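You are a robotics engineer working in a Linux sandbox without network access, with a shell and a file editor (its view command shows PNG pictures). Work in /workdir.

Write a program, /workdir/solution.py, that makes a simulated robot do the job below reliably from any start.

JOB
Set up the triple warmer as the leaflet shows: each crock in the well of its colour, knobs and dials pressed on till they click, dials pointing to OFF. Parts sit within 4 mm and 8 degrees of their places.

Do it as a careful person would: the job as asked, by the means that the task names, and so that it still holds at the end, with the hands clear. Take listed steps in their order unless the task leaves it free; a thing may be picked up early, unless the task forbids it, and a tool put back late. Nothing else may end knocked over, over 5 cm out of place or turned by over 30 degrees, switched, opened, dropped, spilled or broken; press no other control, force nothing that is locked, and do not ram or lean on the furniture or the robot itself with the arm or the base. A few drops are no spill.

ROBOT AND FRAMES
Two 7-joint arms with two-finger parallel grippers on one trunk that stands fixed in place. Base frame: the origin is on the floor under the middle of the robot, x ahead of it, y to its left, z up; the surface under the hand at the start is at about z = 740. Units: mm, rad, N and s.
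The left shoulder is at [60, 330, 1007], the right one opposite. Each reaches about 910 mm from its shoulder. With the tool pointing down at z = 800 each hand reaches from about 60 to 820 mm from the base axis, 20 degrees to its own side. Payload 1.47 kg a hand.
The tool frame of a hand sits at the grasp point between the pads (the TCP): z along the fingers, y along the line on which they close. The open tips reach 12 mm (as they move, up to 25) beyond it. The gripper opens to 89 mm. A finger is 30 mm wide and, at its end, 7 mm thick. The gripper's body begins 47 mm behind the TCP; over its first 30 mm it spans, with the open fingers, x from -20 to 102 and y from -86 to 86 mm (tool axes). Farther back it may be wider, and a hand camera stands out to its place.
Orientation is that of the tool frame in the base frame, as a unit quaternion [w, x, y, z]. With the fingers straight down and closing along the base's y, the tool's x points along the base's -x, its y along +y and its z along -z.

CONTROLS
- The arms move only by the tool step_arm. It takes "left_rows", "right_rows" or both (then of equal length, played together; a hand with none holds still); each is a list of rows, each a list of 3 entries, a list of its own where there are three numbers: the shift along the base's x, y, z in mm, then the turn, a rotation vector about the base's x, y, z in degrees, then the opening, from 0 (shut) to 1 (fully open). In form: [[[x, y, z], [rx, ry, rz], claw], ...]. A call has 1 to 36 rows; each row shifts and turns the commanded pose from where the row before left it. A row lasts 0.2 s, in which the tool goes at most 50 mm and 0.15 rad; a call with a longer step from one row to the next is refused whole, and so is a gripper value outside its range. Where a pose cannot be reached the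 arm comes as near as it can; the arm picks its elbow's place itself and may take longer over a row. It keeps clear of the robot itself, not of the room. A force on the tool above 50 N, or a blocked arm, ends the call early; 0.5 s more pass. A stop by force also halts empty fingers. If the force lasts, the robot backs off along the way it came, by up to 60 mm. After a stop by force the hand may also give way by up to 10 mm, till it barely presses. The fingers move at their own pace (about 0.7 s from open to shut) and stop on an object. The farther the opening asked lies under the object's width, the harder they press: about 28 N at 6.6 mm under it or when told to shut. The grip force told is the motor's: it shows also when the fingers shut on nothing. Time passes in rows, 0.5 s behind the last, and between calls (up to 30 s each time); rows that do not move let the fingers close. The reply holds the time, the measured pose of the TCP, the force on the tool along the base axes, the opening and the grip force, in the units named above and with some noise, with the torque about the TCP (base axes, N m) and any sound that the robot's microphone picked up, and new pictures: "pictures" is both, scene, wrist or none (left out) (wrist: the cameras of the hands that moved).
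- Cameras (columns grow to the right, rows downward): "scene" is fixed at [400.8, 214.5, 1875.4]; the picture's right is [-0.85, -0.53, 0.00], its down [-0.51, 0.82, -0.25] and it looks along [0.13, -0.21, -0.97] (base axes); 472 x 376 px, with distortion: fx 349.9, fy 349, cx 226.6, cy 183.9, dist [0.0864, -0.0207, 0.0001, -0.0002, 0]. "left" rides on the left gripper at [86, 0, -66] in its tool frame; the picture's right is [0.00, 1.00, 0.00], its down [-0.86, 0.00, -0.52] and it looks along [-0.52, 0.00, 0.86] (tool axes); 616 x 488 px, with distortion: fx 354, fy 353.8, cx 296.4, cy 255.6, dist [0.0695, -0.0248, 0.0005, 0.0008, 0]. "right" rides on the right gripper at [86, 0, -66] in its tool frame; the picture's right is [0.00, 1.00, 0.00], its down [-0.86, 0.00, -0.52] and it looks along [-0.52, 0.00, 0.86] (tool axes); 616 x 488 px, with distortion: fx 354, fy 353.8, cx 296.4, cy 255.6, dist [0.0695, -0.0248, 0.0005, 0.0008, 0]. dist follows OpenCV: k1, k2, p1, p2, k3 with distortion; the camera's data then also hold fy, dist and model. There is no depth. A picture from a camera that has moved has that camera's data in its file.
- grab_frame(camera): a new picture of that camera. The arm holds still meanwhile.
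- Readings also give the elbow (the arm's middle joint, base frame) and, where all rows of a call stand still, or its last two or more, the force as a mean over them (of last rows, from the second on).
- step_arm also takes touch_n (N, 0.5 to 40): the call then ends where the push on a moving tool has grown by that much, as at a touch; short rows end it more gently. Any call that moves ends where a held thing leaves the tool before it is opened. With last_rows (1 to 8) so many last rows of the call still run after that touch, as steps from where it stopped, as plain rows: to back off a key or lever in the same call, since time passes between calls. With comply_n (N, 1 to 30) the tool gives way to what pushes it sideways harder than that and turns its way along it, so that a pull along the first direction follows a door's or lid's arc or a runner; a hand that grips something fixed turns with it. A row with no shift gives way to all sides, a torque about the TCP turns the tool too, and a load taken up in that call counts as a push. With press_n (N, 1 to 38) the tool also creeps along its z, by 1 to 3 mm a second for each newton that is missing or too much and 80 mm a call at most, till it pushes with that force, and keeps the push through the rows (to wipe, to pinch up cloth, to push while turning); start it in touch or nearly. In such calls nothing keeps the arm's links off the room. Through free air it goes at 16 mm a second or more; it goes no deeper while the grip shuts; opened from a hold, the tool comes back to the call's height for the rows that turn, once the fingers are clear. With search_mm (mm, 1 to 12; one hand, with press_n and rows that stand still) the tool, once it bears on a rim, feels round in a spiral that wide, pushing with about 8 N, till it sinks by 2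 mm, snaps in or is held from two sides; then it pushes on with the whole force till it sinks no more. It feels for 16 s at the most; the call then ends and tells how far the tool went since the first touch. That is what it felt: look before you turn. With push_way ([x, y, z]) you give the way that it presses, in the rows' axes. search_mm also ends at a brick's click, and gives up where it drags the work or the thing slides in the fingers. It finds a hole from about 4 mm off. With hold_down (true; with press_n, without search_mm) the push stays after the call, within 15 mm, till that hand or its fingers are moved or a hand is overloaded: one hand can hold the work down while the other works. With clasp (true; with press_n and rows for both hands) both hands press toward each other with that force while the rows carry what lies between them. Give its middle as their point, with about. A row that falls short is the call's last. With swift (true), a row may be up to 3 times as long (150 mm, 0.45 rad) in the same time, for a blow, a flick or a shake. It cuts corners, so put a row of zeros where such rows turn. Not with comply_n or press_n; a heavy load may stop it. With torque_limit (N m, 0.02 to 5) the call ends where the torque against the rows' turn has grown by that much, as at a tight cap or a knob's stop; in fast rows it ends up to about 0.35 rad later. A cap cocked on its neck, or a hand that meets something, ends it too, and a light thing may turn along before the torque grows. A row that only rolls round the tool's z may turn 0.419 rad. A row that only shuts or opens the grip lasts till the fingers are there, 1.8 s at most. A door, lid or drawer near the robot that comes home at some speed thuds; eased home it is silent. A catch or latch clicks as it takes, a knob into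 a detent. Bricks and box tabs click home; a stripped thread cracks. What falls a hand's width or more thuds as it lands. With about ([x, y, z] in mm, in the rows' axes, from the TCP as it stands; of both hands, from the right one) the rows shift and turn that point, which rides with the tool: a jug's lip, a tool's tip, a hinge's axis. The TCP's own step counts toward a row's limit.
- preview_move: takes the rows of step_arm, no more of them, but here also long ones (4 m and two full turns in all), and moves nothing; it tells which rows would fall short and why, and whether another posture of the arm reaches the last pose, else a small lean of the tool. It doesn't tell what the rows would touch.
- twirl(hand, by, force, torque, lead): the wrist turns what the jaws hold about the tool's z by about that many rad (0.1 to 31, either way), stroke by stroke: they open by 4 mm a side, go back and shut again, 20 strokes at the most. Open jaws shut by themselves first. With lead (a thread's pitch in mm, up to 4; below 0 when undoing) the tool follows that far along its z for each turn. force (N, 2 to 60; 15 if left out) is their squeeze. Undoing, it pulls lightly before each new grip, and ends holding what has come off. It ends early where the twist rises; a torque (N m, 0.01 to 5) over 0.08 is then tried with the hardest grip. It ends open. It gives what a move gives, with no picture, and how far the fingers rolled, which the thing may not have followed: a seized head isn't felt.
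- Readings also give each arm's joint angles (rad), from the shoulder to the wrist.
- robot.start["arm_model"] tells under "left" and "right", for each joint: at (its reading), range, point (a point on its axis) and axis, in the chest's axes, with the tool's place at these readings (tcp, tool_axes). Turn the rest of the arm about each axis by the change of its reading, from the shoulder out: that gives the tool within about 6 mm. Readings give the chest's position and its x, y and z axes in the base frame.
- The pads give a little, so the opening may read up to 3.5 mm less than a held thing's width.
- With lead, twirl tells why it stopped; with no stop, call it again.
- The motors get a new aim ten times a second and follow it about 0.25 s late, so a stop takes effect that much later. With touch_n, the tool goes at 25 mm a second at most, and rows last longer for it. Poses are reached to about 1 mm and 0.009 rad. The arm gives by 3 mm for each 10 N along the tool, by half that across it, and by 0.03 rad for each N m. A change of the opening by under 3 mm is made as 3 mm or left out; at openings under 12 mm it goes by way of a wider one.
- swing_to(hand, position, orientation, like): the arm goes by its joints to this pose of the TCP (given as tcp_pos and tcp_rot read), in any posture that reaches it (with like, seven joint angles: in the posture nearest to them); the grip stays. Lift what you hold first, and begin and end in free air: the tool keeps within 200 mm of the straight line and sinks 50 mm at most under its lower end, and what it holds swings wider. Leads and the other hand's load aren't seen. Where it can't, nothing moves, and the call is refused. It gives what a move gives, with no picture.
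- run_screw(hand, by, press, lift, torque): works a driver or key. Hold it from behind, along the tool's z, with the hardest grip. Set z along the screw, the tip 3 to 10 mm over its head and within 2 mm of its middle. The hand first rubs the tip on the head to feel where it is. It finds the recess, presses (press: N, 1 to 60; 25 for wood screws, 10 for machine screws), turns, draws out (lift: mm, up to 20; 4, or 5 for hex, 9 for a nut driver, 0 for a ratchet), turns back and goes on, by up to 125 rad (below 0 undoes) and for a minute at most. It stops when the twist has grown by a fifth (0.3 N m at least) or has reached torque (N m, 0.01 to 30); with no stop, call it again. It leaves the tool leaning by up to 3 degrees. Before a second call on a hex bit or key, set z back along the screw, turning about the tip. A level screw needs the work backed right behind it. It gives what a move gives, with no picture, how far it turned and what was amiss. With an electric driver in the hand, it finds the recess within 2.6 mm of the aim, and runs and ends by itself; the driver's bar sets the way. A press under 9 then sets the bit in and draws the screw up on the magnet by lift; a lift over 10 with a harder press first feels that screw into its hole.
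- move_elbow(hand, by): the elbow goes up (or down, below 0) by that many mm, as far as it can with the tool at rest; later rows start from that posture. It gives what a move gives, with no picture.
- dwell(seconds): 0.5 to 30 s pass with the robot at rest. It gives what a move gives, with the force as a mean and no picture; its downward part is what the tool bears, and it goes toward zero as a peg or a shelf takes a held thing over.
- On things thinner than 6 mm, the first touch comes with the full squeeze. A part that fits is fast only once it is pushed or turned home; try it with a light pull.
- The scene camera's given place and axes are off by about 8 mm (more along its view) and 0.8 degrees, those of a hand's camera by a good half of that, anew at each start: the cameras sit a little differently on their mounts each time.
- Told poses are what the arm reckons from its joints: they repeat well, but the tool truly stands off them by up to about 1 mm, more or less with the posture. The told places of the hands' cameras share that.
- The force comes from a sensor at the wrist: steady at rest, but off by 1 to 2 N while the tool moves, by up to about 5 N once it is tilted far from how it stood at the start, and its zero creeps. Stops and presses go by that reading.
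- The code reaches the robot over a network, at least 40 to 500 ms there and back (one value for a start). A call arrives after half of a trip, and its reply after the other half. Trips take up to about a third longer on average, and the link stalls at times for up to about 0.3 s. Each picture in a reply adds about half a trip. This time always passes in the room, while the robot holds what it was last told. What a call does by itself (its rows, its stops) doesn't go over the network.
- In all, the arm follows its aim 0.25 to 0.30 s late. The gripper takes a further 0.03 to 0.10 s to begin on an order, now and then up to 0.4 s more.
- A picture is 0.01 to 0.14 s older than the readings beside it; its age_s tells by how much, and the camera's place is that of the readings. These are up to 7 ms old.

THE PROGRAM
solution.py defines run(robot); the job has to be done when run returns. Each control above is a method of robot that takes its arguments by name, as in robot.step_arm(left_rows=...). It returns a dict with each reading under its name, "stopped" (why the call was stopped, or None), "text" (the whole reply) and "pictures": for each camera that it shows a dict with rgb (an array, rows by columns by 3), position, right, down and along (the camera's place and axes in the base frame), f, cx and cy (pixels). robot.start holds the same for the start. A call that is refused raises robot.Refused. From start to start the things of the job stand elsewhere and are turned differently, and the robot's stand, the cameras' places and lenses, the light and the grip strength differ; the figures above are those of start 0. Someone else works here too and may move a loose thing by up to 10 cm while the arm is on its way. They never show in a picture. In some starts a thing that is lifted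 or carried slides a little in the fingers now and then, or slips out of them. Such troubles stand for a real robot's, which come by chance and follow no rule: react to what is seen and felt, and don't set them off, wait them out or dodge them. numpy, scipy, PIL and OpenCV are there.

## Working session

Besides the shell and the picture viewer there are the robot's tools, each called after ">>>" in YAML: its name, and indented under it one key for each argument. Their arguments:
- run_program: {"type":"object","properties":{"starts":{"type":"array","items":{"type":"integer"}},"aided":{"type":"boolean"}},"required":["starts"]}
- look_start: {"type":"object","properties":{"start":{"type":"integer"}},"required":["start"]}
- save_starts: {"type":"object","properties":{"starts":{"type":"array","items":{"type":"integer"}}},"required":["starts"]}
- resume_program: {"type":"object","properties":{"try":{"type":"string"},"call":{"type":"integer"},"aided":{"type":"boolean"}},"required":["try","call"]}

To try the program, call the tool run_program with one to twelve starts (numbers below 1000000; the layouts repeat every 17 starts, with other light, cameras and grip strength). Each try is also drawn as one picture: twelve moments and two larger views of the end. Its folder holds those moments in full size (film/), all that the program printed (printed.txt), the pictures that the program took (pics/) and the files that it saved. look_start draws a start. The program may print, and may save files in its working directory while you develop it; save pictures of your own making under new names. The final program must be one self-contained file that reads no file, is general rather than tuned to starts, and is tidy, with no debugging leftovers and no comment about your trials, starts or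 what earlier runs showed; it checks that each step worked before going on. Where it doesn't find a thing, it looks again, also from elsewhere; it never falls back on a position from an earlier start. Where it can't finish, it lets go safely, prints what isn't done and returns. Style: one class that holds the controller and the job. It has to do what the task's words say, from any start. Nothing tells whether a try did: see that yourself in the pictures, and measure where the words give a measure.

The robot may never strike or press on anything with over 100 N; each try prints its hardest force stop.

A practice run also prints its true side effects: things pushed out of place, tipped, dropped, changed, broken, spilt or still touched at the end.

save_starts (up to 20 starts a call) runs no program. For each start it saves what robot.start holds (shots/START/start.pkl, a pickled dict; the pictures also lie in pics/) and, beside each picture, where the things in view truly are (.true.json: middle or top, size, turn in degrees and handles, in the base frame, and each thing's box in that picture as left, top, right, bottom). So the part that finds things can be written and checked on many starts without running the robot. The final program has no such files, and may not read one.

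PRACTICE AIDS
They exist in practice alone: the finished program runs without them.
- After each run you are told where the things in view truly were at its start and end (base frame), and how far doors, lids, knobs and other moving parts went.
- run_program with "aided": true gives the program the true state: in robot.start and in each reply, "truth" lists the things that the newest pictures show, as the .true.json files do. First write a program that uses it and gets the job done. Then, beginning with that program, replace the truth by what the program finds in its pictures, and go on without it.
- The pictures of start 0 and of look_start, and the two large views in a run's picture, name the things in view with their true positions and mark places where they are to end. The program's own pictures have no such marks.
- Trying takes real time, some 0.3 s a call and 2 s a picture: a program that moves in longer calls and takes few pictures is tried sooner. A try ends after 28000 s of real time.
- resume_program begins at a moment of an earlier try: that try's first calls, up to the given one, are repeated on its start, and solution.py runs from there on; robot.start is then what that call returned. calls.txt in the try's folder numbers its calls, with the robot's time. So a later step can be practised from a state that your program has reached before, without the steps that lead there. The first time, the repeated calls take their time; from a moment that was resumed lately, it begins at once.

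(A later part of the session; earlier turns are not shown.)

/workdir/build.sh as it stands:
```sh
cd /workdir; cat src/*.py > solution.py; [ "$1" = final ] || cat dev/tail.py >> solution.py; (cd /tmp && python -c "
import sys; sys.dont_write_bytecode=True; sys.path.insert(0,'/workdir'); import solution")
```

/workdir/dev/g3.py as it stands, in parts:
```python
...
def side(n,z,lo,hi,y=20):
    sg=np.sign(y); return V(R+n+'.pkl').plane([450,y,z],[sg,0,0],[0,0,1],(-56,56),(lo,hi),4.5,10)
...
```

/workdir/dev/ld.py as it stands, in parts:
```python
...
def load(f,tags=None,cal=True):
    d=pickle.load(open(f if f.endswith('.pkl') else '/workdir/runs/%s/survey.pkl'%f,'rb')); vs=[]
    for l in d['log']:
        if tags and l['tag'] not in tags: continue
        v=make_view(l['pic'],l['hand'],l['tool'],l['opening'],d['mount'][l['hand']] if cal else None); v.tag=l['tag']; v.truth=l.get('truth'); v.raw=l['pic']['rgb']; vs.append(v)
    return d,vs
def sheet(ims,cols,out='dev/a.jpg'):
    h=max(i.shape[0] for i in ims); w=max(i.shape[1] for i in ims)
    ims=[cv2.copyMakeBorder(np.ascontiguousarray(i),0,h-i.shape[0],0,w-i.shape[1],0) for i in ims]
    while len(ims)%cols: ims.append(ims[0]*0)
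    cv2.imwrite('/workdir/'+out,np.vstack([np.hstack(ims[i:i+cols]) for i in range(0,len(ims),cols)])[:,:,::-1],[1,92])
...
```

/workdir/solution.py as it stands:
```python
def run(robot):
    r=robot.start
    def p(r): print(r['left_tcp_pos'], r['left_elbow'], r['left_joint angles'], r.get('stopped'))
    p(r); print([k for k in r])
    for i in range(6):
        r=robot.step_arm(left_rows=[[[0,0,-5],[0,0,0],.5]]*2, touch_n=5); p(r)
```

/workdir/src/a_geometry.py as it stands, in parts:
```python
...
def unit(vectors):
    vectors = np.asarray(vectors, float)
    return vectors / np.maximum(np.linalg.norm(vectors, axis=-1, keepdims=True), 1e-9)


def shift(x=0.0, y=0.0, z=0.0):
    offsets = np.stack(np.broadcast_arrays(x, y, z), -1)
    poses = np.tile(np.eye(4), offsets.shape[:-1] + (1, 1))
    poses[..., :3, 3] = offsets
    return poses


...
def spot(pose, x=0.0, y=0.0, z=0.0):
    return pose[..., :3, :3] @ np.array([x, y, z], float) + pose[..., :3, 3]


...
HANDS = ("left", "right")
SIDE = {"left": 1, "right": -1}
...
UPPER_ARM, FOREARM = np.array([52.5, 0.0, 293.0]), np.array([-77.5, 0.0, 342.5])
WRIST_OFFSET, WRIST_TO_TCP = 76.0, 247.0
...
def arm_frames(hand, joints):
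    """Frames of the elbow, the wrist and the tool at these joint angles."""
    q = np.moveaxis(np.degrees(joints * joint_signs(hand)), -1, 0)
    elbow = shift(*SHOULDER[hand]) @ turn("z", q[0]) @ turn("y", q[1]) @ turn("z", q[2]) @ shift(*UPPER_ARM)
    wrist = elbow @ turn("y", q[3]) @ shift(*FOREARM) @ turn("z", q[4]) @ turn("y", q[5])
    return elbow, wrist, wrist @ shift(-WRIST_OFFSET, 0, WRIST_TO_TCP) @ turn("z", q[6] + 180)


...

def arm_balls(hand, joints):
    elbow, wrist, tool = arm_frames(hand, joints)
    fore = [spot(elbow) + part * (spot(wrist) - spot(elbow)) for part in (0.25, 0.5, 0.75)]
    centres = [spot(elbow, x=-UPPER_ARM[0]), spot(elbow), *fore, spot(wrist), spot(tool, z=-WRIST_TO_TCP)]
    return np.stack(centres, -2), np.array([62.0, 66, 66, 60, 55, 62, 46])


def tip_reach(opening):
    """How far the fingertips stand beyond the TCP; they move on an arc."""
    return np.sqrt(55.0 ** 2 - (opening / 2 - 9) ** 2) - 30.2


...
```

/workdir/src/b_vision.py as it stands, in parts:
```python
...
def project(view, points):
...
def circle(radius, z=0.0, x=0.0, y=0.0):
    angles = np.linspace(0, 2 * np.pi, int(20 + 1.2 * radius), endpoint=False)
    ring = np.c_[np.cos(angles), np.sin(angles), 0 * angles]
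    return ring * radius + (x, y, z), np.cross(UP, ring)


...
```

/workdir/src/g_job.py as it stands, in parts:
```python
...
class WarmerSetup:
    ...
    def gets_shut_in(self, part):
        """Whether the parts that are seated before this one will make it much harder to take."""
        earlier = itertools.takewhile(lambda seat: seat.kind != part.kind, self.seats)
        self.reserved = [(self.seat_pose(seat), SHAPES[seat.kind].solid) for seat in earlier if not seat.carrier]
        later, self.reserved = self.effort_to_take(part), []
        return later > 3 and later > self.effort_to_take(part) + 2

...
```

View /workdir/dev/a.jpg

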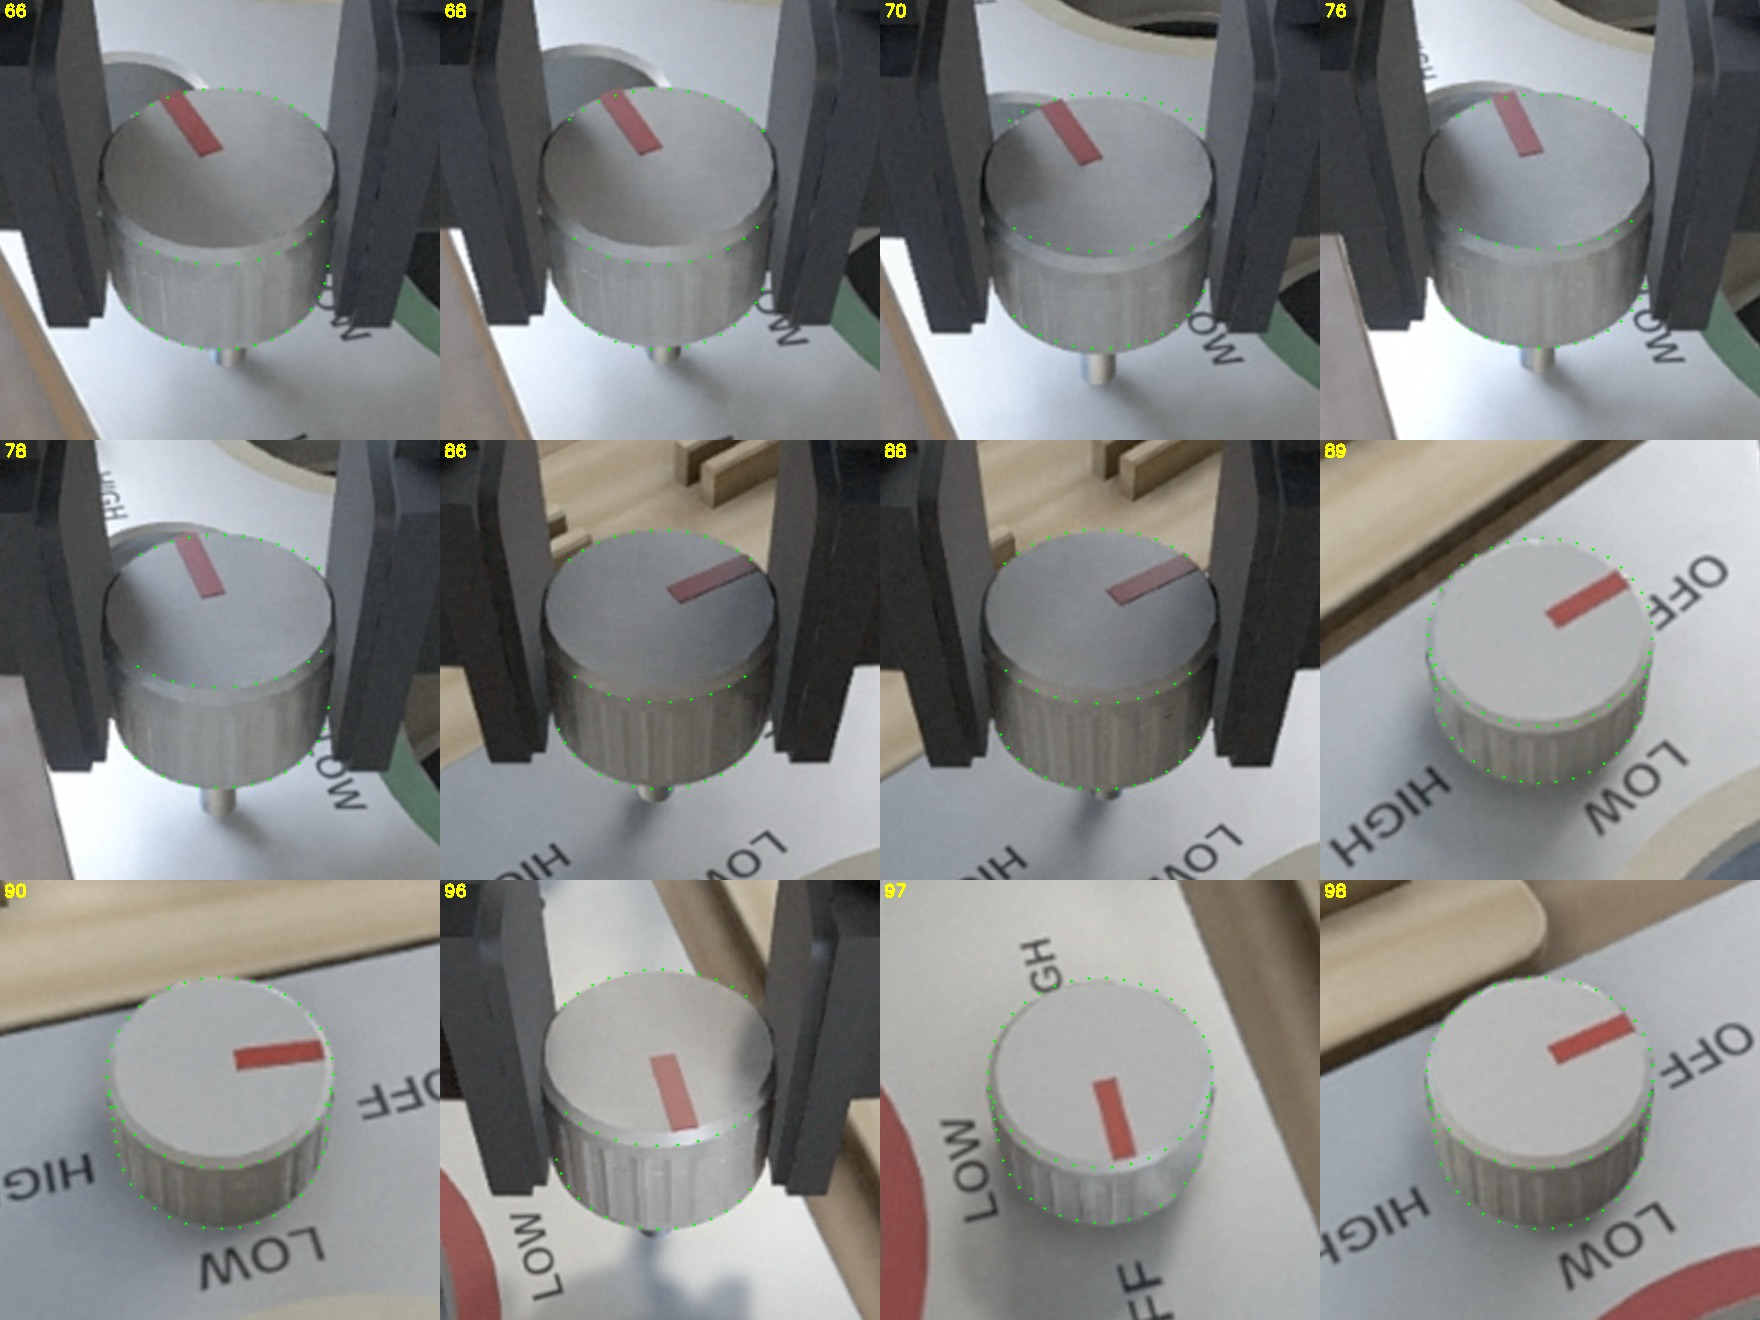

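```bash
cd /workdir && python - <<'E'
p='src/a_geometry.py'; s=open(p).read()
a=s.index('def arm_balls'); b=s.index('def tip_reach')
s=s[:a]+'''def arm_balls(hand, joints):
    """Centres and radii of balls that cover the arm; its housings bulge to the outer side."""
    elbow, wrist, tool = arm_frames(hand, joints)
    fore = [spot(elbow) + part * (spot(wrist) - spot(elbow)) for part in (0.25, 0.5, 0.75)]
    bulge = 58 * SIDE[hand] * wrist[..., :3, 1]
    centres = [spot(elbow, x=-UPPER_ARM[0]), spot(elbow), *fore, spot(wrist), spot(tool, z=-WRIST_TO_TCP),
               spot(elbow, y=72 * SIDE[hand]), spot(wrist) + bulge, spot(wrist) + bulge - 70 * elbow_axis(elbow, wrist)]
    return np.stack(centres, -2), np.array([62.0, 66, 66, 60, 55, 62, 46, 56, 45, 42])


'''.replace("elbow_axis(elbow, wrist)","unit(spot(wrist) - spot(elbow))")+s[b:]
open(p,'w').write(s)
E
sh build.sh; python - <<'E'
import json,glob
f=sorted(glob.glob('/workdir/shots/1/pics/*.true.json'))[0]; print(open(f).read()[:700])
E
cat > /tmp/t2.py <<'E'
exec(open('dev/ld.py').read())
ims=[]
for n in (0,8,9):
    s=pickle.load(open('shots/%d/start.pkl'%n,'rb')); p=s['pictures']['scene']
    v=Record(centre=(p['cx'],p['cy']),focal=(p['f'],p.get('fy',p['f'])),dist=p.get('dist',np.zeros(5)))
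    v.eye=shift(*p['position']); v.eye[:3,:3]=np.c_[p['right'],p['down'],p['along']]
    k=620/p['rgb'].shape[1]; im=cv2.resize(p['rgb'],None,fx=k,fy=k,interpolation=cv2.INTER_CUBIC)
    for h in HANDS:
        c,r=arm_balls(h,np.array(s[h+'_joint angles']))
        for ci,ri in zip(c,r):
            d=(ci-v.eye[:3,3])@v.eye[:3,2]; x,y=project(v,ci)*k
            cv2.circle(im,(int(x),int(y)),int(ri*v.focal[0]/d*k),(0,255,0),1)
    ims.append(im)
sheet(ims,3)
E
python /tmp/t2.py
```

```text
{"time_s": 0.0, "things": [{"name": "triple warmer", "centre": [505.0, -8.0, 780.0], "size": [370.0, 190.0, 80.0], "yaw": -90.0, "tilt": 0, "foot_top_z": [740.0, 820.0], "box": [-31, 119, 273, 303]}, {"name": "small red crock", "centre": [454.0, 270.0, 787.0], "size": [102.0, 102.0, 75.0], "yaw": -91.0, "tilt": 0, "foot_top_z": [750.0, 825.0], "box": [310, 129, 417, 240]}, {"name": "small lid", "centre": [395.0, -455.0, 763.0], "size": [89.0, 89.0, 28.0], "yaw": -44.0, "tilt": 12, "foot_top_z": [736.0, 789.0]}, {"name": "lid rest", "centre": [335.0, 117.0, 792.0], "size": [54.0, 6.0, 85.0], "yaw": -90.0, "tilt": 0, "foot_top_z": [750.0, 835.0], "box": [144, 38, 224, 50]}, {"name": "small cre
```

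View /workdir/dev/a.jpg

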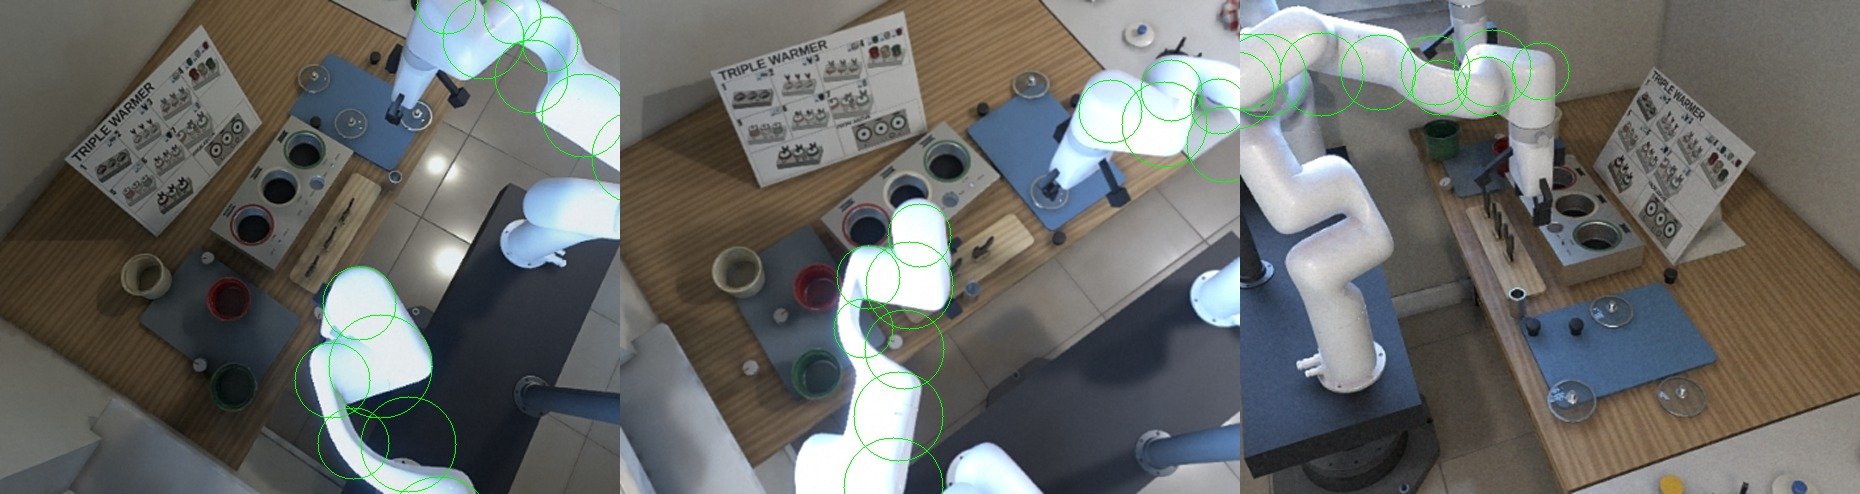

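>>> run_program:
  starts: [6,7,8,9]
  aided: true

```text
start 6: the program ran to its end; ended at 611 s after 351 calls; force stops 0; side effects: none; picture: runs/016_start6/film.png
truly, at the start (base frame, mm): triple warmer middle [664.0, -4.0, 780.0], turned -94.0 degrees; small red crock middle [774.0, 309.0, 784.0], turned 100.0 degrees; small lid middle [530.0, -512.0, 754.0], turned -29.0 degrees; lid rest middle [491.0, 114.0, 792.0], turned -91.0 degrees; small cream crock middle [702.0, 507.0, 783.0], turned -23.0 degrees; small lid middle [493.0, -297.0, 764.0], turned 24.0 degrees; lid rest middle [490.0, 29.0, 792.0], turned -91.0 degrees; small green crock middle [480.0, 404.0, 787.0], turned -90.0 degrees; small lid middle [760.0, -447.0, 763.0], turned 13.0 degrees; lid rest middle [489.0, -56.0, 792.0], turned -91.0 degrees; spoon cup middle [397.0, -204.0, 756.0], turned -35.0 degrees; lid knob middle [784.0, -327.0, 753.0], turned 60.0 degrees; grey dial middle [449.0, 233.0, 757.0], turned -149.0 degrees; lid knob middle [666.0, -296.0, 763.0], turned 92.0 degrees; grey dial middle [498.0, 491.0, 749.0], turned -118.0 degrees; lid knob middle [752.0, -257.0, 763.0], turned -82.0 degrees
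truly, at the end (base frame, mm): triple warmer middle [654.0, -18.0, 780.0], turned -93.0 degrees; small red crock middle [774.0, 309.0, 784.0], turned 100.0 degrees; small lid middle [530.0, -512.0, 754.0], turned -29.0 degrees; lid rest middle [740.0, 98.0, 831.0], turned -92.0 degrees; small cream crock middle [702.0, 507.0, 783.0], turned -23.0 degrees; small lid middle [493.0, -297.0, 764.0], turned 24.0 degrees; lid rest middle [737.0, -22.0, 831.0], turned -93.0 degrees; small green crock middle [513.0, 339.0, 796.0], turned -95.0 degrees; small lid middle [760.0, -447.0, 763.0], turned 13.0 degrees; lid rest middle [730.0, -141.0, 831.0], turned -93.0 degrees; spoon cup middle [397.0, -204.0, 756.0], turned -35.0 degrees; lid knob middle [784.0, -327.0, 753.0], turned 60.0 degrees; grey dial middle [580.0, -135.0, 817.0], turned -96.0 degrees; lid knob middle [666.0, -296.0, 763.0], turned 92.0 degrees; grey dial middle [477.0, -417.0, 759.0], turned -172.0 degrees; lid knob middle [752.0, -257.0, 763.0], turned -82.0 degrees
Setback: the green dial doesn't sit right
Setback: the fingers didn't close on the dial as they should
Setback: the warmer isn't where it was
Setback: the dial isn't where it was
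Stopped: gave up on the green dial
Not done: green dial, cream dial, red dial, green crock, cream crock, red crock, red lid, cream lid, green lid, red knob, cream knob, green knob, cup

start 7: the program ran to its end; ended at 1285 s after 814 calls; force stops 0; side effects: none; picture: runs/016_start7/film.png
truly, at the start (base frame, mm): triple warmer middle [608.0, -103.0, 780.0], turned -90.0 degrees; small red crock middle [555.0, 177.0, 787.0], turned -90.0 degrees; small lid middle [432.0, -531.0, 764.0], turned -72.0 degrees; lid rest middle [435.0, 17.0, 792.0], turned -90.0 degrees; small cream crock middle [699.0, 282.0, 787.0], turned 134.0 degrees; small lid middle [503.0, -380.0, 764.0], turned -86.0 degrees; lid rest middle [435.0, -68.0, 792.0], turned -90.0 degrees; small green crock middle [447.0, 376.0, 783.0], turned 114.0 degrees; small lid middle [621.0, -382.0, 764.0], turned -99.0 degrees; lid rest middle [435.0, -153.0, 792.0], turned -90.0 degrees; spoon cup middle [538.0, -523.0, 781.0], turned -43.0 degrees; lid knob middle [574.0, -636.0, 753.0], turned 141.0 degrees; grey dial middle [557.0, 380.0, 749.0], turned -3.0 degrees; lid knob middle [366.0, -331.0, 753.0], turned 57.0 degrees; grey dial middle [566.0, 330.0, 759.0], turned -111.0 degrees; lid knob middle [642.0, -595.0, 753.0], turned -17.0 degrees
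truly, at the end (base frame, mm): triple warmer middle [608.0, -103.0, 780.0], turned -91.0 degrees; small red crock middle [623.0, 16.0, 799.0], turned 46.0 degrees; small lid middle [619.0, -223.0, 844.0], turned 166.0 degrees; lid rest middle [690.0, 15.0, 830.0], turned -90.0 degrees; small cream crock middle [621.0, -104.0, 799.0], turned 57.0 degrees; small lid middle [620.0, -104.0, 844.0], turned 153.0 degrees; lid rest middle [689.0, -104.0, 830.0], turned -91.0 degrees; small green crock middle [619.0, -223.0, 799.0], turned 22.0 degrees; small lid middle [623.0, 15.0, 844.0], turned 94.0 degrees; lid rest middle [688.0, -223.0, 830.0], turned -91.0 degrees; spoon cup middle [544.0, -163.0, 814.0], turned 59.0 degrees; lid knob middle [619.0, -223.0, 858.0], turned -42.0 degrees; grey dial middle [539.0, -103.0, 817.0], turned -88.0 degrees; lid knob middle [623.0, 15.0, 858.0], turned -152.0 degrees; grey dial middle [540.0, 17.0, 817.0], turned -93.0 degrees; lid knob middle [620.0, -104.0, 858.0], turned 12.0 degrees
Setback: the fingers didn't close on the dial as they should
Setback: the dial isn't where it was
Setback: the warmer isn't where it was
Setback: the knob isn't where it was
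The warmer is set up.

start 8: the program ran to its end; ended at 616 s after 375 calls; force stops 0; side effects: none; picture: runs/016_start8/film.png
truly, at the start (base frame, mm): triple warmer middle [625.0, 96.0, 780.0], turned -84.0 degrees; small red crock middle [565.0, 380.0, 787.0], turned -91.0 degrees; small lid middle [526.0, -362.0, 763.0], turned -60.0 degrees; lid rest middle [438.0, 208.0, 792.0], turned -90.0 degrees; small cream crock middle [696.0, 498.0, 787.0], turned -100.0 degrees; small lid middle [470.0, -186.0, 764.0], turned -142.0 degrees; lid rest middle [438.0, 123.0, 792.0], turned -90.0 degrees; small green crock middle [412.0, 477.0, 787.0], turned -125.0 degrees; small lid middle [726.0, -332.0, 762.0], turned -145.0 degrees; lid rest middle [438.0, 38.0, 792.0], turned -90.0 degrees; spoon cup middle [376.0, 110.0, 771.0], turned 124.0 degrees; lid knob middle [734.0, -191.0, 753.0], turned 29.0 degrees; grey dial middle [574.0, 476.0, 759.0], turned 96.0 degrees; lid knob middle [367.0, -129.0, 753.0], turned 165.0 degrees; grey dial middle [386.0, 307.0, 749.0], turned -138.0 degrees; lid knob middle [621.0, -389.0, 753.0], turned 105.0 degrees
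truly, at the end (base frame, mm): triple warmer middle [625.0, 96.0, 780.0], turned -84.0 degrees; small red crock middle [565.0, 380.0, 787.0], turned -91.0 degrees; small lid middle [526.0, -362.0, 763.0], turned -60.0 degrees; lid rest middle [690.0, 224.0, 831.0], turned -84.0 degrees; small cream crock middle [696.0, 498.0, 787.0], turned -100.0 degrees; small lid middle [470.0, -186.0, 764.0], turned -142.0 degrees; lid rest middle [706.0, 105.0, 830.0], turned -84.0 degrees; small green crock middle [412.0, 477.0, 787.0], turned -125.0 degrees; small lid middle [726.0, -332.0, 762.0], turned -145.0 degrees; lid rest middle [720.0, -15.0, 830.0], turned -84.0 degrees; spoon cup middle [376.0, 110.0, 771.0], turned 125.0 degrees; lid knob middle [734.0, -191.0, 753.0], turned 29.0 degrees; grey dial middle [612.0, -306.0, 759.0], turned -128.0 degrees; lid knob middle [367.0, -129.0, 753.0], turned 165.0 degrees; grey dial middle [570.0, -31.0, 817.0], turned -91.0 degrees; lid knob middle [621.0, -389.0, 753.0], turned 105.0 degrees
Setback: the green dial doesn't sit right
Stopped: gave up on the green dial
Not done: green dial, cream dial, red dial, green crock, cream crock, red crock, red lid, cream lid, green lid, red knob, cream knob, green knob, cup

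start 9: the program ran to its end; ended at 980 s after 672 calls; force stops 0; side effects: none; picture: runs/016_start9/film.png
truly, at the start (base frame, mm): triple warmer middle [605.0, -90.0, 780.0], turned -89.0 degrees; small red crock middle [555.0, 177.0, 787.0], turned -90.0 degrees; small lid middle [416.0, -559.0, 763.0], turned -62.0 degrees; lid rest middle [435.0, 17.0, 792.0], turned -90.0 degrees; small cream crock middle [692.0, 310.0, 787.0], turned 60.0 degrees; small lid middle [578.0, -383.0, 764.0], turned -161.0 degrees; lid rest middle [435.0, -68.0, 792.0], turned -90.0 degrees; small green crock middle [407.0, 324.0, 787.0], turned 68.0 degrees; small lid middle [611.0, -612.0, 754.0], turned 116.0 degrees; lid rest middle [435.0, -153.0, 792.0], turned -90.0 degrees; spoon cup middle [398.0, -315.0, 771.0], turned 39.0 degrees; lid knob middle [408.0, -380.0, 763.0], turned 28.0 degrees; grey dial middle [374.0, 173.0, 754.0], turned 59.0 degrees; lid knob middle [488.0, -408.0, 763.0], turned -159.0 degrees; grey dial middle [568.0, 323.0, 759.0], turned -3.0 degrees; lid knob middle [741.0, -334.0, 753.0], turned 63.0 degrees
truly, at the end (base frame, mm): triple warmer middle [605.0, -90.0, 780.0], turned -89.0 degrees; small red crock middle [614.0, 30.0, 799.0], turned 36.0 degrees; small lid middle [617.0, -90.0, 844.0], turned -117.0 degrees; lid rest middle [681.0, 32.0, 831.0], turned -89.0 degrees; small cream crock middle [617.0, -89.0, 799.0], turned -15.0 degrees; small lid middle [613.0, 29.0, 844.0], turned -115.0 degrees; lid rest middle [686.0, -88.0, 830.0], turned -89.0 degrees; small green crock middle [621.0, -210.0, 799.0], turned -64.0 degrees; small lid middle [620.0, -210.0, 844.0], turned 42.0 degrees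; lid rest middle [689.0, -208.0, 830.0], turned -89.0 degrees; spoon cup middle [544.0, -151.0, 814.0], turned 117.0 degrees; lid knob middle [620.0, -210.0, 858.0], turned 134.0 degrees; grey dial middle [536.0, -92.0, 817.0], turned -87.0 degrees; lid knob middle [617.0, -90.0, 858.0], turned -36.0 degrees; grey dial middle [533.0, 28.0, 817.0], turned -95.0 degrees; lid knob middle [613.0, 29.0, 858.0], turned 95.0 degrees
Setback: the fingers didn't close on the lid as they should
Setback: the fingers didn't close on the lid as they should
Setback: the fingers didn't close on the lid as they should
Setback: the fingers didn't close on the lid as they should
Setback: the fingers didn't close on the lid as they should
Setback: the fingers didn't close on the lid as they should
The warmer is set up.
```

```bash
cd /workdir && cat > dev/lg.sh <<'E'
# condensed log: sh dev/lg.sh 014_start2
grep -v "track_deck\|register\| confirm \| pick_up \|gets_shut_in.*False\|press_n\|check_seated\|press_home\|calibrate\|find_warmer" /workdir/runs/$1*/log.txt | sed 's/ cpu0\.[0-9]//; s/stopped in row \([0-9]*\).*hand): the force on the tool ch[a-z ]*/stop\1/; s/step_arm //; s/{.touch_n.: \([0-9]\)}/T\1/; s/^[0-9]* #/#/' | cut -c1-${2:-200} | awk '/ T4 /{c++; if(c>2) next} !/ T4 /{if(c>2) print "   ..."c" taps"; c=0} {print}'
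E
sh dev/lg.sh 016_start6 | sed -n '18,200p' | head -70
```

```text
#134 measure dial<449.7 238.5 749.2 t36.7 h28> ->  
#134 plan_seating dial<449.7 238.5 749.2 t36.7 h28> green dial ->  
#134 plan_relay dial<449.7 238.5 749.2 t36.7 h28> -> move(left c1.3 lean0 w31 sp14 pick<449.0 221.0 772.8 t143.3 h-92> put<549.3 278.6 779.4 t180.0 h-90>)  cpu1.4
#143 see_load view47 ->  held [ -2.    0.4 -30.2] lean 3.0 roll 0.1 spin 132.6
   #145 T3 <549.8 277.4 779.7 t177.1 h-96> F [-0.1  0.1  0.3] op 30.8 stop8
#147 set_down <549.5 278.2 750.4 t0.5 h37> ->  
#152 measure dial<550.1 277.0 749.1 t0.0 h36> ->  
#152 plan_seating dial<550.1 277.0 749.1 t0.0 h36> green dial -> move(left c1.6 lean10 w31 sp14 pick<549.5 273.7 781.4 t170.0 h-99> put<589.5 -120.4 841.1 t170.0 h-49>) 
#162 see_load view51 ->  held [ -9.    1.1 -29.3] lean 10.1 roll -0.4 spin 136.1
#164 see_load view52 ->  held [ -8.3   0.7 -28.7] lean 9.9 roll -0.4 spin 137.5
   #167 T4 <589.7 -121.4 846.8 t170.3 h-52> F [ 0.   0.7 -0.3] op 30.8 stop5
#170 see_load view53 ->  held [ -8.2   0.9 -28.6] lean 9.9 roll -0.4 spin 137.1
#172 see_load view54 ->  held [ -8.5   1.1 -28.8] lean 9.9 roll -0.4 spin 137.1
   #175 T4 <589.9 -121.4 847.3 t169.8 h-52> F [-0.4  0.9 -0.1] op 30.8 stop5
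   #178 T4 <590.2 -121.5 847.5 t170.0 h-52> F [-0.2  0.7 -0.2] op 30.8 stop5
   ...4 taps
   sits_in [view55] True [ 0.  -0.1  0.   0.  -0.   0.3] 0.44
   #192 T3 <594.9 -120.7 854.7 t163.7 h-18> F [-0.1  0.4  0.4] op 0.0 stop6
   sits_in [view57] False [ 0.  -0.1  0.   0.   0.   0.3] 0.62
   sits_in [view58 view59 view60] False [ 0.  -0.1  0.   0.   0.   0.3] 0.52
#206 measure dial<597.7 434.5 749.1 t0.0 h124> ->  
#206 plan_seating dial<597.7 434.5 749.1 t0.0 h124> green dial ->   cpu1.2
#206 plan_relay dial<597.7 434.5 749.1 t0.0 h124> -> move(left c0.8 lean0 w31 sp14 pick<597.7 434.5 778.5 t180.0 h-26> put<529.9 278.2 779.4 t180.0 h-30>)  cpu1.3
#220 measure dial<498.6 491.3 739.3 t0.0 h70> ->  
#220 plan_seating dial<498.6 491.3 739.3 t0.0 h70> green dial ->   cpu1.0
#220 plan_relay dial<498.6 491.3 739.3 t0.0 h70> ->   cpu2.1
#226 measure crock<481.0 404.6 749.9 t0.0 h5> ->  
#226 plan_relay crock<481.0 404.6 749.9 t0.0 h5> -> move(left c0.4 lean0 w16 sp14 pick<524.3 408.1 825.7 t180.0 h95> put<553.4 338.2 825.8 t180.0 h90>) 
#237 see_load view69 ->  held [  0.1  41.5 -77.3] lean 0.4 roll 1.1 spin -90.6
   #238 T4 <553.0 338.5 845.3 t178.9 h90> F [-0.1 -0.1 -2.5] op 14.0 stop10
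   #239 T3 <552.5 338.6 845.3 t178.9 h90> F [ 0.1  0.  -2.8] op 14.0 stop3
#241 set_down <509.7 338.6 750.5 t0.2 h-0> ->  
#247 measure dial<587.7 -117.4 806.8 t0.0 h84> ->  
#247 plan_seating dial<587.7 -117.4 806.8 t0.0 h84> green dial -> move(right c1.3 lean0 w31 sp14 pick<587.7 -117.4 838.2 t180.0 h39> put<587.7 -118.2 840.0 t180.0 h41>) 
#256 see_load view73 ->  held [ -1.4  -0.1 -30.7] lean 6.0 roll 0.2 spin 36.7
#258 see_load view74 ->  held [ -2.6  -0.  -31.5] lean 11.2 roll 0.2 spin 33.1
   #259 T4 <586.2 -120.8 891.1 t173.6 h48> F [  2.6   3.5 -12.3] op 30.8 stop3
   #260 T3 <586.5 -124.2 885.4 t173.1 h48> F [  0.7   0.5 -11. ] op 30.8 stop5
#262 set_down <587.9 -117.5 806.8 t0.0 h84> ->  
#262 put_back  ->  
#269 find_deck_again  ->   cpu1.8
!! measure the dial isn't where it was
#280 measure dial<498.2 491.3 739.1 t0.0 h66> ->  
#280 plan_seating dial<498.2 491.3 739.1 t0.0 h66> green dial ->  
#280 plan_relay dial<498.2 491.3 739.1 t0.0 h66> -> move(left c2.8 lean20 w31 sp14 pick<498.4 491.0 771.7 t160.0 h111> put<459.2 204.7 772.6 t160.0 h60>) 
#290 see_load view83 ->  held [ -9.3  -0.3 -30.4] lean 21.1 roll -0.0 spin -53.0
   #292 T3 <458.6 201.7 771.7 t158.6 h66> F [-0.4 -0.4  0.1] op 30.8 stop8
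#294 set_down <459.4 204.9 740.0 t0.0 h15> ->  
#299 measure dial<460.0 203.4 739.1 t0.0 h22> ->  
#299 plan_seating dial<460.0 203.4 739.1 t0.0 h22> green dial ->   cpu1.7
#299 plan_relay dial<460.0 203.4 739.1 t0.0 h22> -> move(right c1.1 lean0 w31 sp14 pick<454.4 199.2 768.5 t180.0 h37> put<579.4 -387.9 779.4 t180.0 h-90>) 
#310 see_load view87 ->  held [  5.4   0.6 -30.2] lean 2.1 roll -0.2 spin -15.4
   #312 T3 <580.2 -388.2 778.0 t178.2 h-89> F [0.  0.1 1.1] op 30.4 stop8
#314 set_down <580.5 -394.7 750.0 t0.1 h-105> ->  
#319 measure dial<581.1 -394.4 748.7 t0.0 h-106> ->  
#319 plan_seating dial<581.1 -394.4 748.7 t0.0 h-106> green dial ->   cpu1.2
#319 plan_relay dial<581.1 -394.4 748.7 t0.0 h-106> -> move(right c1.4 lean0 w31 sp14 pick<581.1 -394.4 778.1 t180.0 h59> put<639.4 -394.9 779.4 t180.0 h-90>) 
#328 see_load view91 ->  held [ -2.2   0.5 -30.9] lean 1.5 roll -0.2 spin -167.5
#332 set_down <639.4 -394.2 750.0 t0.1 h105> ->  
#337 measure dial<639.4 -394.6 748.9 t0.0 h111> ->  
#337 plan_seating dial<639.4 -394.6 748.9 t0.0 h111> green dial ->   cpu1.1
#337 plan_relay dial<639.4 -394.6 748.9 t0.0 h111> -> move(right c1.6 lean0 w31 sp14 pick<639.4 -394.6 778.3 t180.0 h6> put<479.4 -414.9 779.4 t180.0 h-90>) 
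#346 see_load view95 ->  held [ -2.5   0.4 -30.3] lean 1.7 roll -0.1 spin 109.5
   #348 T3 <478.0 -417.0 778.6 t178.3 h-95> F [0.3 0.4 1.3] op 30.4 stop8
#350 set_down <479.0 -415.1 750.0 t0.1 h15> ->  
cpu 58.04639977
```

```bash
cd /workdir && sh dev/lg.sh 016_start9 190 | grep -n " lid" | head -30; echo; sh dev/lg.sh 016_start7 190| grep -v "crock\|lid\|rest" | sed -n '8,200p' | grep -v "see_load"| head -70; grep -B3 -A3 "deck.*!!\|!! track" runs/016_start7/log.txt | cut -c1-200
```

```text
85:#390 measure lid<580.0 -382.9 751.4 t0.0 h0> ->  
86:#390 plan_seating lid<580.0 -382.9 751.4 t0.0 h0> red lid -> move(right c0.5 lean0 w13 sp14 pick<580.0 -382.9 789.6 t180.0 h-90> put<615.8 29.1 869.3 t180.0 h-43>) 
91:#413 measure lid<418.0 -559.4 749.9 t3.1 h0> ->  
92:#413 plan_seating lid<418.0 -559.4 749.9 t3.1 h0> cream lid -> move(right c0.4 lean0 w13 sp14 pick<416.8 -561.1 788.1 t176.9 h0> put<617.7 -88.5 870.2 t180.0 h-58>) 
98:#436 measure lid<612.7 -612.3 741.4 t0.0 h-0> ->  
99:#436 plan_seating lid<612.7 -612.3 741.4 t0.0 h-0> green lid -> move(right c0.2 lean0 w13 sp14 pick<612.7 -612.3 779.6 t180.0 h-0> put<620.8 -208.7 869.4 t180.0 h-75>) 
100:#449 measure lid<612.8 -612.3 741.2 t0.0 h-0> ->  
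101:#449 plan_seating lid<612.8 -612.3 741.2 t0.0 h-0> green lid -> move(right c0.2 lean0 w13 sp14 pick<612.8 -612.3 779.5 t180.0 h-0> put<620.8 -208.7 869.4 t180.0 h-75>) 
103:#462 measure lid<612.7 -613.4 741.5 t0.0 h-0> ->  
104:#462 plan_seating lid<612.7 -613.4 741.5 t0.0 h-0> green lid -> move(right c0.2 lean0 w13 sp14 pick<612.7 -613.4 779.7 t180.0 h-0> put<620.8 -208.7 869.4 t180.0 h-75>) 
105:#475 measure lid<612.8 -613.4 741.5 t0.0 h-0> ->  
106:#475 plan_seating lid<612.8 -613.4 741.5 t0.0 h-0> green lid -> move(right c0.2 lean0 w13 sp14 pick<612.8 -613.4 779.7 t180.0 h-0> put<620.8 -208.7 869.4 t180.0 h-75>) 
107:#488 measure lid<613.1 -613.8 741.6 t0.0 h-0> ->  
108:#488 plan_seating lid<613.1 -613.8 741.6 t0.0 h-0> green lid -> move(right c0.2 lean0 w13 sp14 pick<613.1 -613.8 779.8 t180.0 h-0> put<620.8 -208.7 869.4 t180.0 h-75>) 
109:#501 measure lid<613.1 -613.9 741.1 t0.0 h-0> ->  
110:#501 plan_seating lid<613.1 -613.9 741.1 t0.0 h-0> green lid -> move(right c0.2 lean0 w13 sp14 pick<613.1 -613.9 779.3 t180.0 h-0> put<620.8 -208.7 869.4 t180.0 h-75>) 
111:#514 measure lid<613.3 -613.8 741.3 t0.0 h0> ->  
112:#514 plan_seating lid<613.3 -613.8 741.3 t0.0 h0> green lid -> move(right c0.2 lean0 w13 sp14 pick<613.3 -613.8 779.5 t180.0 h0> put<620.8 -208.7 869.4 t180.0 h-75>) 

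   sits_in [view36] True [  0.1   0.   -0.1   0.6  -0.5 179.9] 0.67
   #123 T4 <687.6 16.0 867.9 t170.0 h-0> F [ 0.2 -0.6  0.4] op 54.1 stop12
   sits_in [view42] True [  -0.    -0.1   -0.2   -0.8    0.1 -179.6] 0.70
#134 measure dial<449.1 110.0 748.5 t35.6 h-70> ->  
#134 plan_seating dial<449.1 110.0 748.5 t35.6 h-70> green dial ->  
#134 plan_relay dial<449.1 110.0 748.5 t35.6 h-70> -> move(right c2.4 lean-30 w31 sp14 pick<448.7 101.9 775.7 t174.4 h87> put<428.0 158.9 781.5 t162.0 h150>)  cpu1.1
   #147 T3 <427.0 159.2 780.7 t161.7 h149> F [-0.1  0.1 -0.5] op 30.7 stop8
#149 set_down <430.0 157.3 752.8 t12.1 h-11> ->  
#154 measure dial<429.5 156.3 749.0 t0.0 h-12> ->  
#154 plan_seating dial<429.5 156.3 749.0 t0.0 h-12> green dial -> move(right c0.9 lean0 w31 sp14 pick<429.5 156.3 778.4 t180.0 h-27> put<537.7 -223.4 837.7 t180.0 h75>) 
   #170 T4 <537.8 -222.4 846.9 t177.3 h69> F [-0.4 -0.8  0.5] op 30.4 stop5
   #178 T4 <538.2 -222.1 847.2 t177.4 h71> F [-0.2 -0.2  0.1] op 30.4 stop4
   #181 T4 <540.0 -220.6 848.3 t177.5 h71> F [ 0.  -0.3  0.3] op 30.4 stop5
   ...7 taps
   #204 T4 <538.4 -220.4 845.8 t177.1 h76> F [-0.3 -0.3  0.2] op 30.4 stop5
   #207 T4 <541.2 -220.4 848.0 t177.2 h75> F [-0.1 -0.3  0.3] op 30.4 stop4
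   ...6 taps
   sits_in [view57] True [-0.3  0.6 -0.   0.   0.   0.2] 0.62
   #227 T3 <539.1 -232.4 853.1 t172.1 h104> F [ 0.2 -0.3  0.6] op 0.0 stop5
   sits_in [view59] False [-0.3  0.6  0.   0.  -0.   0.2] 0.36
   sits_in [view60 view61 view62] True [ 0.1  0.2  0.   0.  -0.   0.2] 0.65
#243 measure dial<564.8 329.8 749.2 t0.0 h70> ->  
#243 plan_seating dial<564.8 329.8 749.2 t0.0 h70> cream dial -> move(left c1.3 lean0 w31 sp14 pick<566.1 322.9 778.6 t180.0 h-80> put<542.2 -108.6 836.6 t180.0 h-61>) 
#257 measure dial<555.5 379.6 738.9 t0.0 h172> ->  
#257 plan_seating dial<555.5 379.6 738.9 t0.0 h172> cream dial -> move(left c2.1 lean-20 w31 sp14 pick<555.6 379.3 771.5 t160.0 h-68> put<538.4 -102.7 839.8 t160.0 h-151>) 
   #272 T4 <538.0 -103.3 840.7 t157.4 h-154> F [-0.1 -0.4  0.6] op 30.7 stop7
   sits_in [view71] False [-0.2  0.4  1.5  0.4 -0.1 -0.2] 0.45
   sits_in [view72 view73 view74] True [-0.4 -0.1  0.  -0.   0.  -0.2] 0.61
   #286 T3 <546.2 -111.0 853.6 t171.8 h-46> F [ 0.3 -0.3  0.6] op 0.0 stop7
   sits_in [view76] False [-0.4 -0.1  0.   0.   0.  -0.2] 0.57
   sits_in [view77 view78 view79] True [-0.2  0.2 -0.   0.  -0.  -0.2] 0.54
!! measure the dial isn't where it was
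#311 measure dial<485.7 277.6 749.2 t0.0 h72> ->   cpu2.1
#311 plan_seating dial<485.7 277.6 749.2 t0.0 h72> red dial -> move(left c1.1 lean0 w31 sp14 pick<485.7 277.6 778.6 t180.0 h-93> put<539.5 17.1 837.7 t180.0 h-75>) 
   #326 T4 <540.3 16.5 847.4 t177.7 h-77> F [ 0.2  0.  -0.1] op 30.7 stop6
   #334 T4 <540.7 15.7 848.3 t177.8 h-76> F [ 0.2 -0.3  0. ] op 30.7 stop5
   #337 T4 <541.5 15.8 848.5 t177.9 h-76> F [ 0.3 -0.3  0. ] op 30.7 stop4
   ...7 taps
   #360 T4 <540.9 15.6 848.3 t177.5 h-77> F [ 0.3 -0.1  0. ] op 30.4 stop5
   #363 T4 <543.4 16.0 849.3 t177.3 h-77> F [ 0.1 -0.3  0.6] op 30.4 stop4
   ...4 taps
   sits_in [view94] True [ 0.2  0.5  0.  -0.  -0.   0.1] 0.56
   #377 T3 <539.8 6.6 853.4 t172.1 h-90> F [ 0.2 -0.3  1. ] op 0.0 stop6
   sits_in [view96] False [ 0.2  0.5  0.  -0.  -0.   0.1] 0.43
   sits_in [view97 view98 view99] True [-0.1  0.4  0.   0.  -0.   0.1] 0.64
   #407 T4 <618.2 -179.4 892.4 t150.9 h180> F [ 1.1  0.1 -1.3] op 12.9 stop4
   #415 T4 <618.5 -180.9 892.4 t150.1 h179> F [ 1.1 -0.1 -1.5] op 12.9 stop3
   #418 T4 <620.3 -180.1 889.6 t149.7 h180> F [ 2.4 -0.3 -1.6] op 12.9 stop4
   ...7 taps
   #441 T4 <615.2 -176.8 846.4 t141.5 h-178> F [ 0.4 -0.2 -1.2] op 12.9 stop23
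#451 find_deck_again  ->   cpu1.8
   #471 T4 <618.6 -179.1 881.8 t178.7 h-1> F [ 0.1 -1.6 -3.2] op 13.5 stop6
   #479 T4 <619.3 -178.2 841.9 t176.8 h-1> F [ 0.   0.3 -2.2] op 13.5 stop22
   sits_in [view120] True [  0.2   0.2  -0.   -0.    0.  -90.2] 0.78
   #504 T4 <619.2 -59.0 842.3 t170.7 h-0> F [ 0.5  0.1 -0.8] op 13.5 stop22
   sits_in [view126] True [ -0.2  -0.3   0.    0.    0.  -75.8] 0.75
   #527 T4 <601.2 55.4 841.0 t177.9 h30> F [ 0.2  0.  -1.5] op 13.9 stop23
   sits_in [view132] True [  0.5   0.2  -0.   -0.    0.  134.3] 0.83
   #551 T4 <622.3 17.2 873.2 t180.0 h104> F [ 0.6  0.8 -0.2] op 12.9 stop6
   sits_in [view138] True [-0.  -0.1  0.   0.   0.  60.7] 0.77
   #574 T4 <620.1 -104.4 869.4 t179.5 h-61> F [ 0.2  0.9 -0.4] op 12.9 stop7
   sits_in [view144] True [  0.9  -0.2   0.    0.   -0.  -44.8] 0.75
   #597 T4 <618.7 -222.3 868.9 t179.7 h-76> F [-0.2  0.8  0. ] op 12.9 stop6
   sits_in [view150] True [ -0.4   0.    0.   -0.   -0.  -30.1] 0.82
#605 measure knob<365.0 -330.5 738.7 t0.0 h-0> ->  
#605 plan_seating knob<365.0 -330.5 738.7 t0.0 h-0> red knob -> move(right c0.4 lean-20 w30 sp14 pick<369.0 -330.5 772.0 t160.0 h-0> put<619.7 18.8 876.5 t160.0 h149>) 
   #620 T4 <618.1 19.0 886.9 t160.9 h149> F [-0.1  0.6 -1.2] op 29.0 stop5
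   #628 T4 <618.5 18.2 887.0 t157.4 h148> F [-0.2  0.5 -1.3] op 29.0 stop4
   #631 T4 <620.0 18.0 886.5 t157.9 h148> F [-0.4  0.7 -0.5] op 29.0 stop4
   ...4 taps
666 #438 see_load view108 ->  held [ 49.5  39.9 -71.7] lean -38.3 roll 4.8 spin 73.7 cpu0.1
666 #438 track_deck view108 ->  <607.2 -103.7 806.0 t0.0 h-1> -0.66 cpu0.0
   #441 step_arm {'touch_n': 4} <615.2 -176.8 846.4 t141.5 h-178> F [ 0.4 -0.2 -1.2] op 12.9 stopped in row 23 (left hand): the force on the tool changed 
!! track_deck the warmer isn't where it was
!! check_seated the warmer isn't where it was
688 #451 find_deck_again  ->   cpu1.8
696 #455 measure crock<618.1 -223.2 761.0 t0.0 h-108> ->   cpu0.3
```

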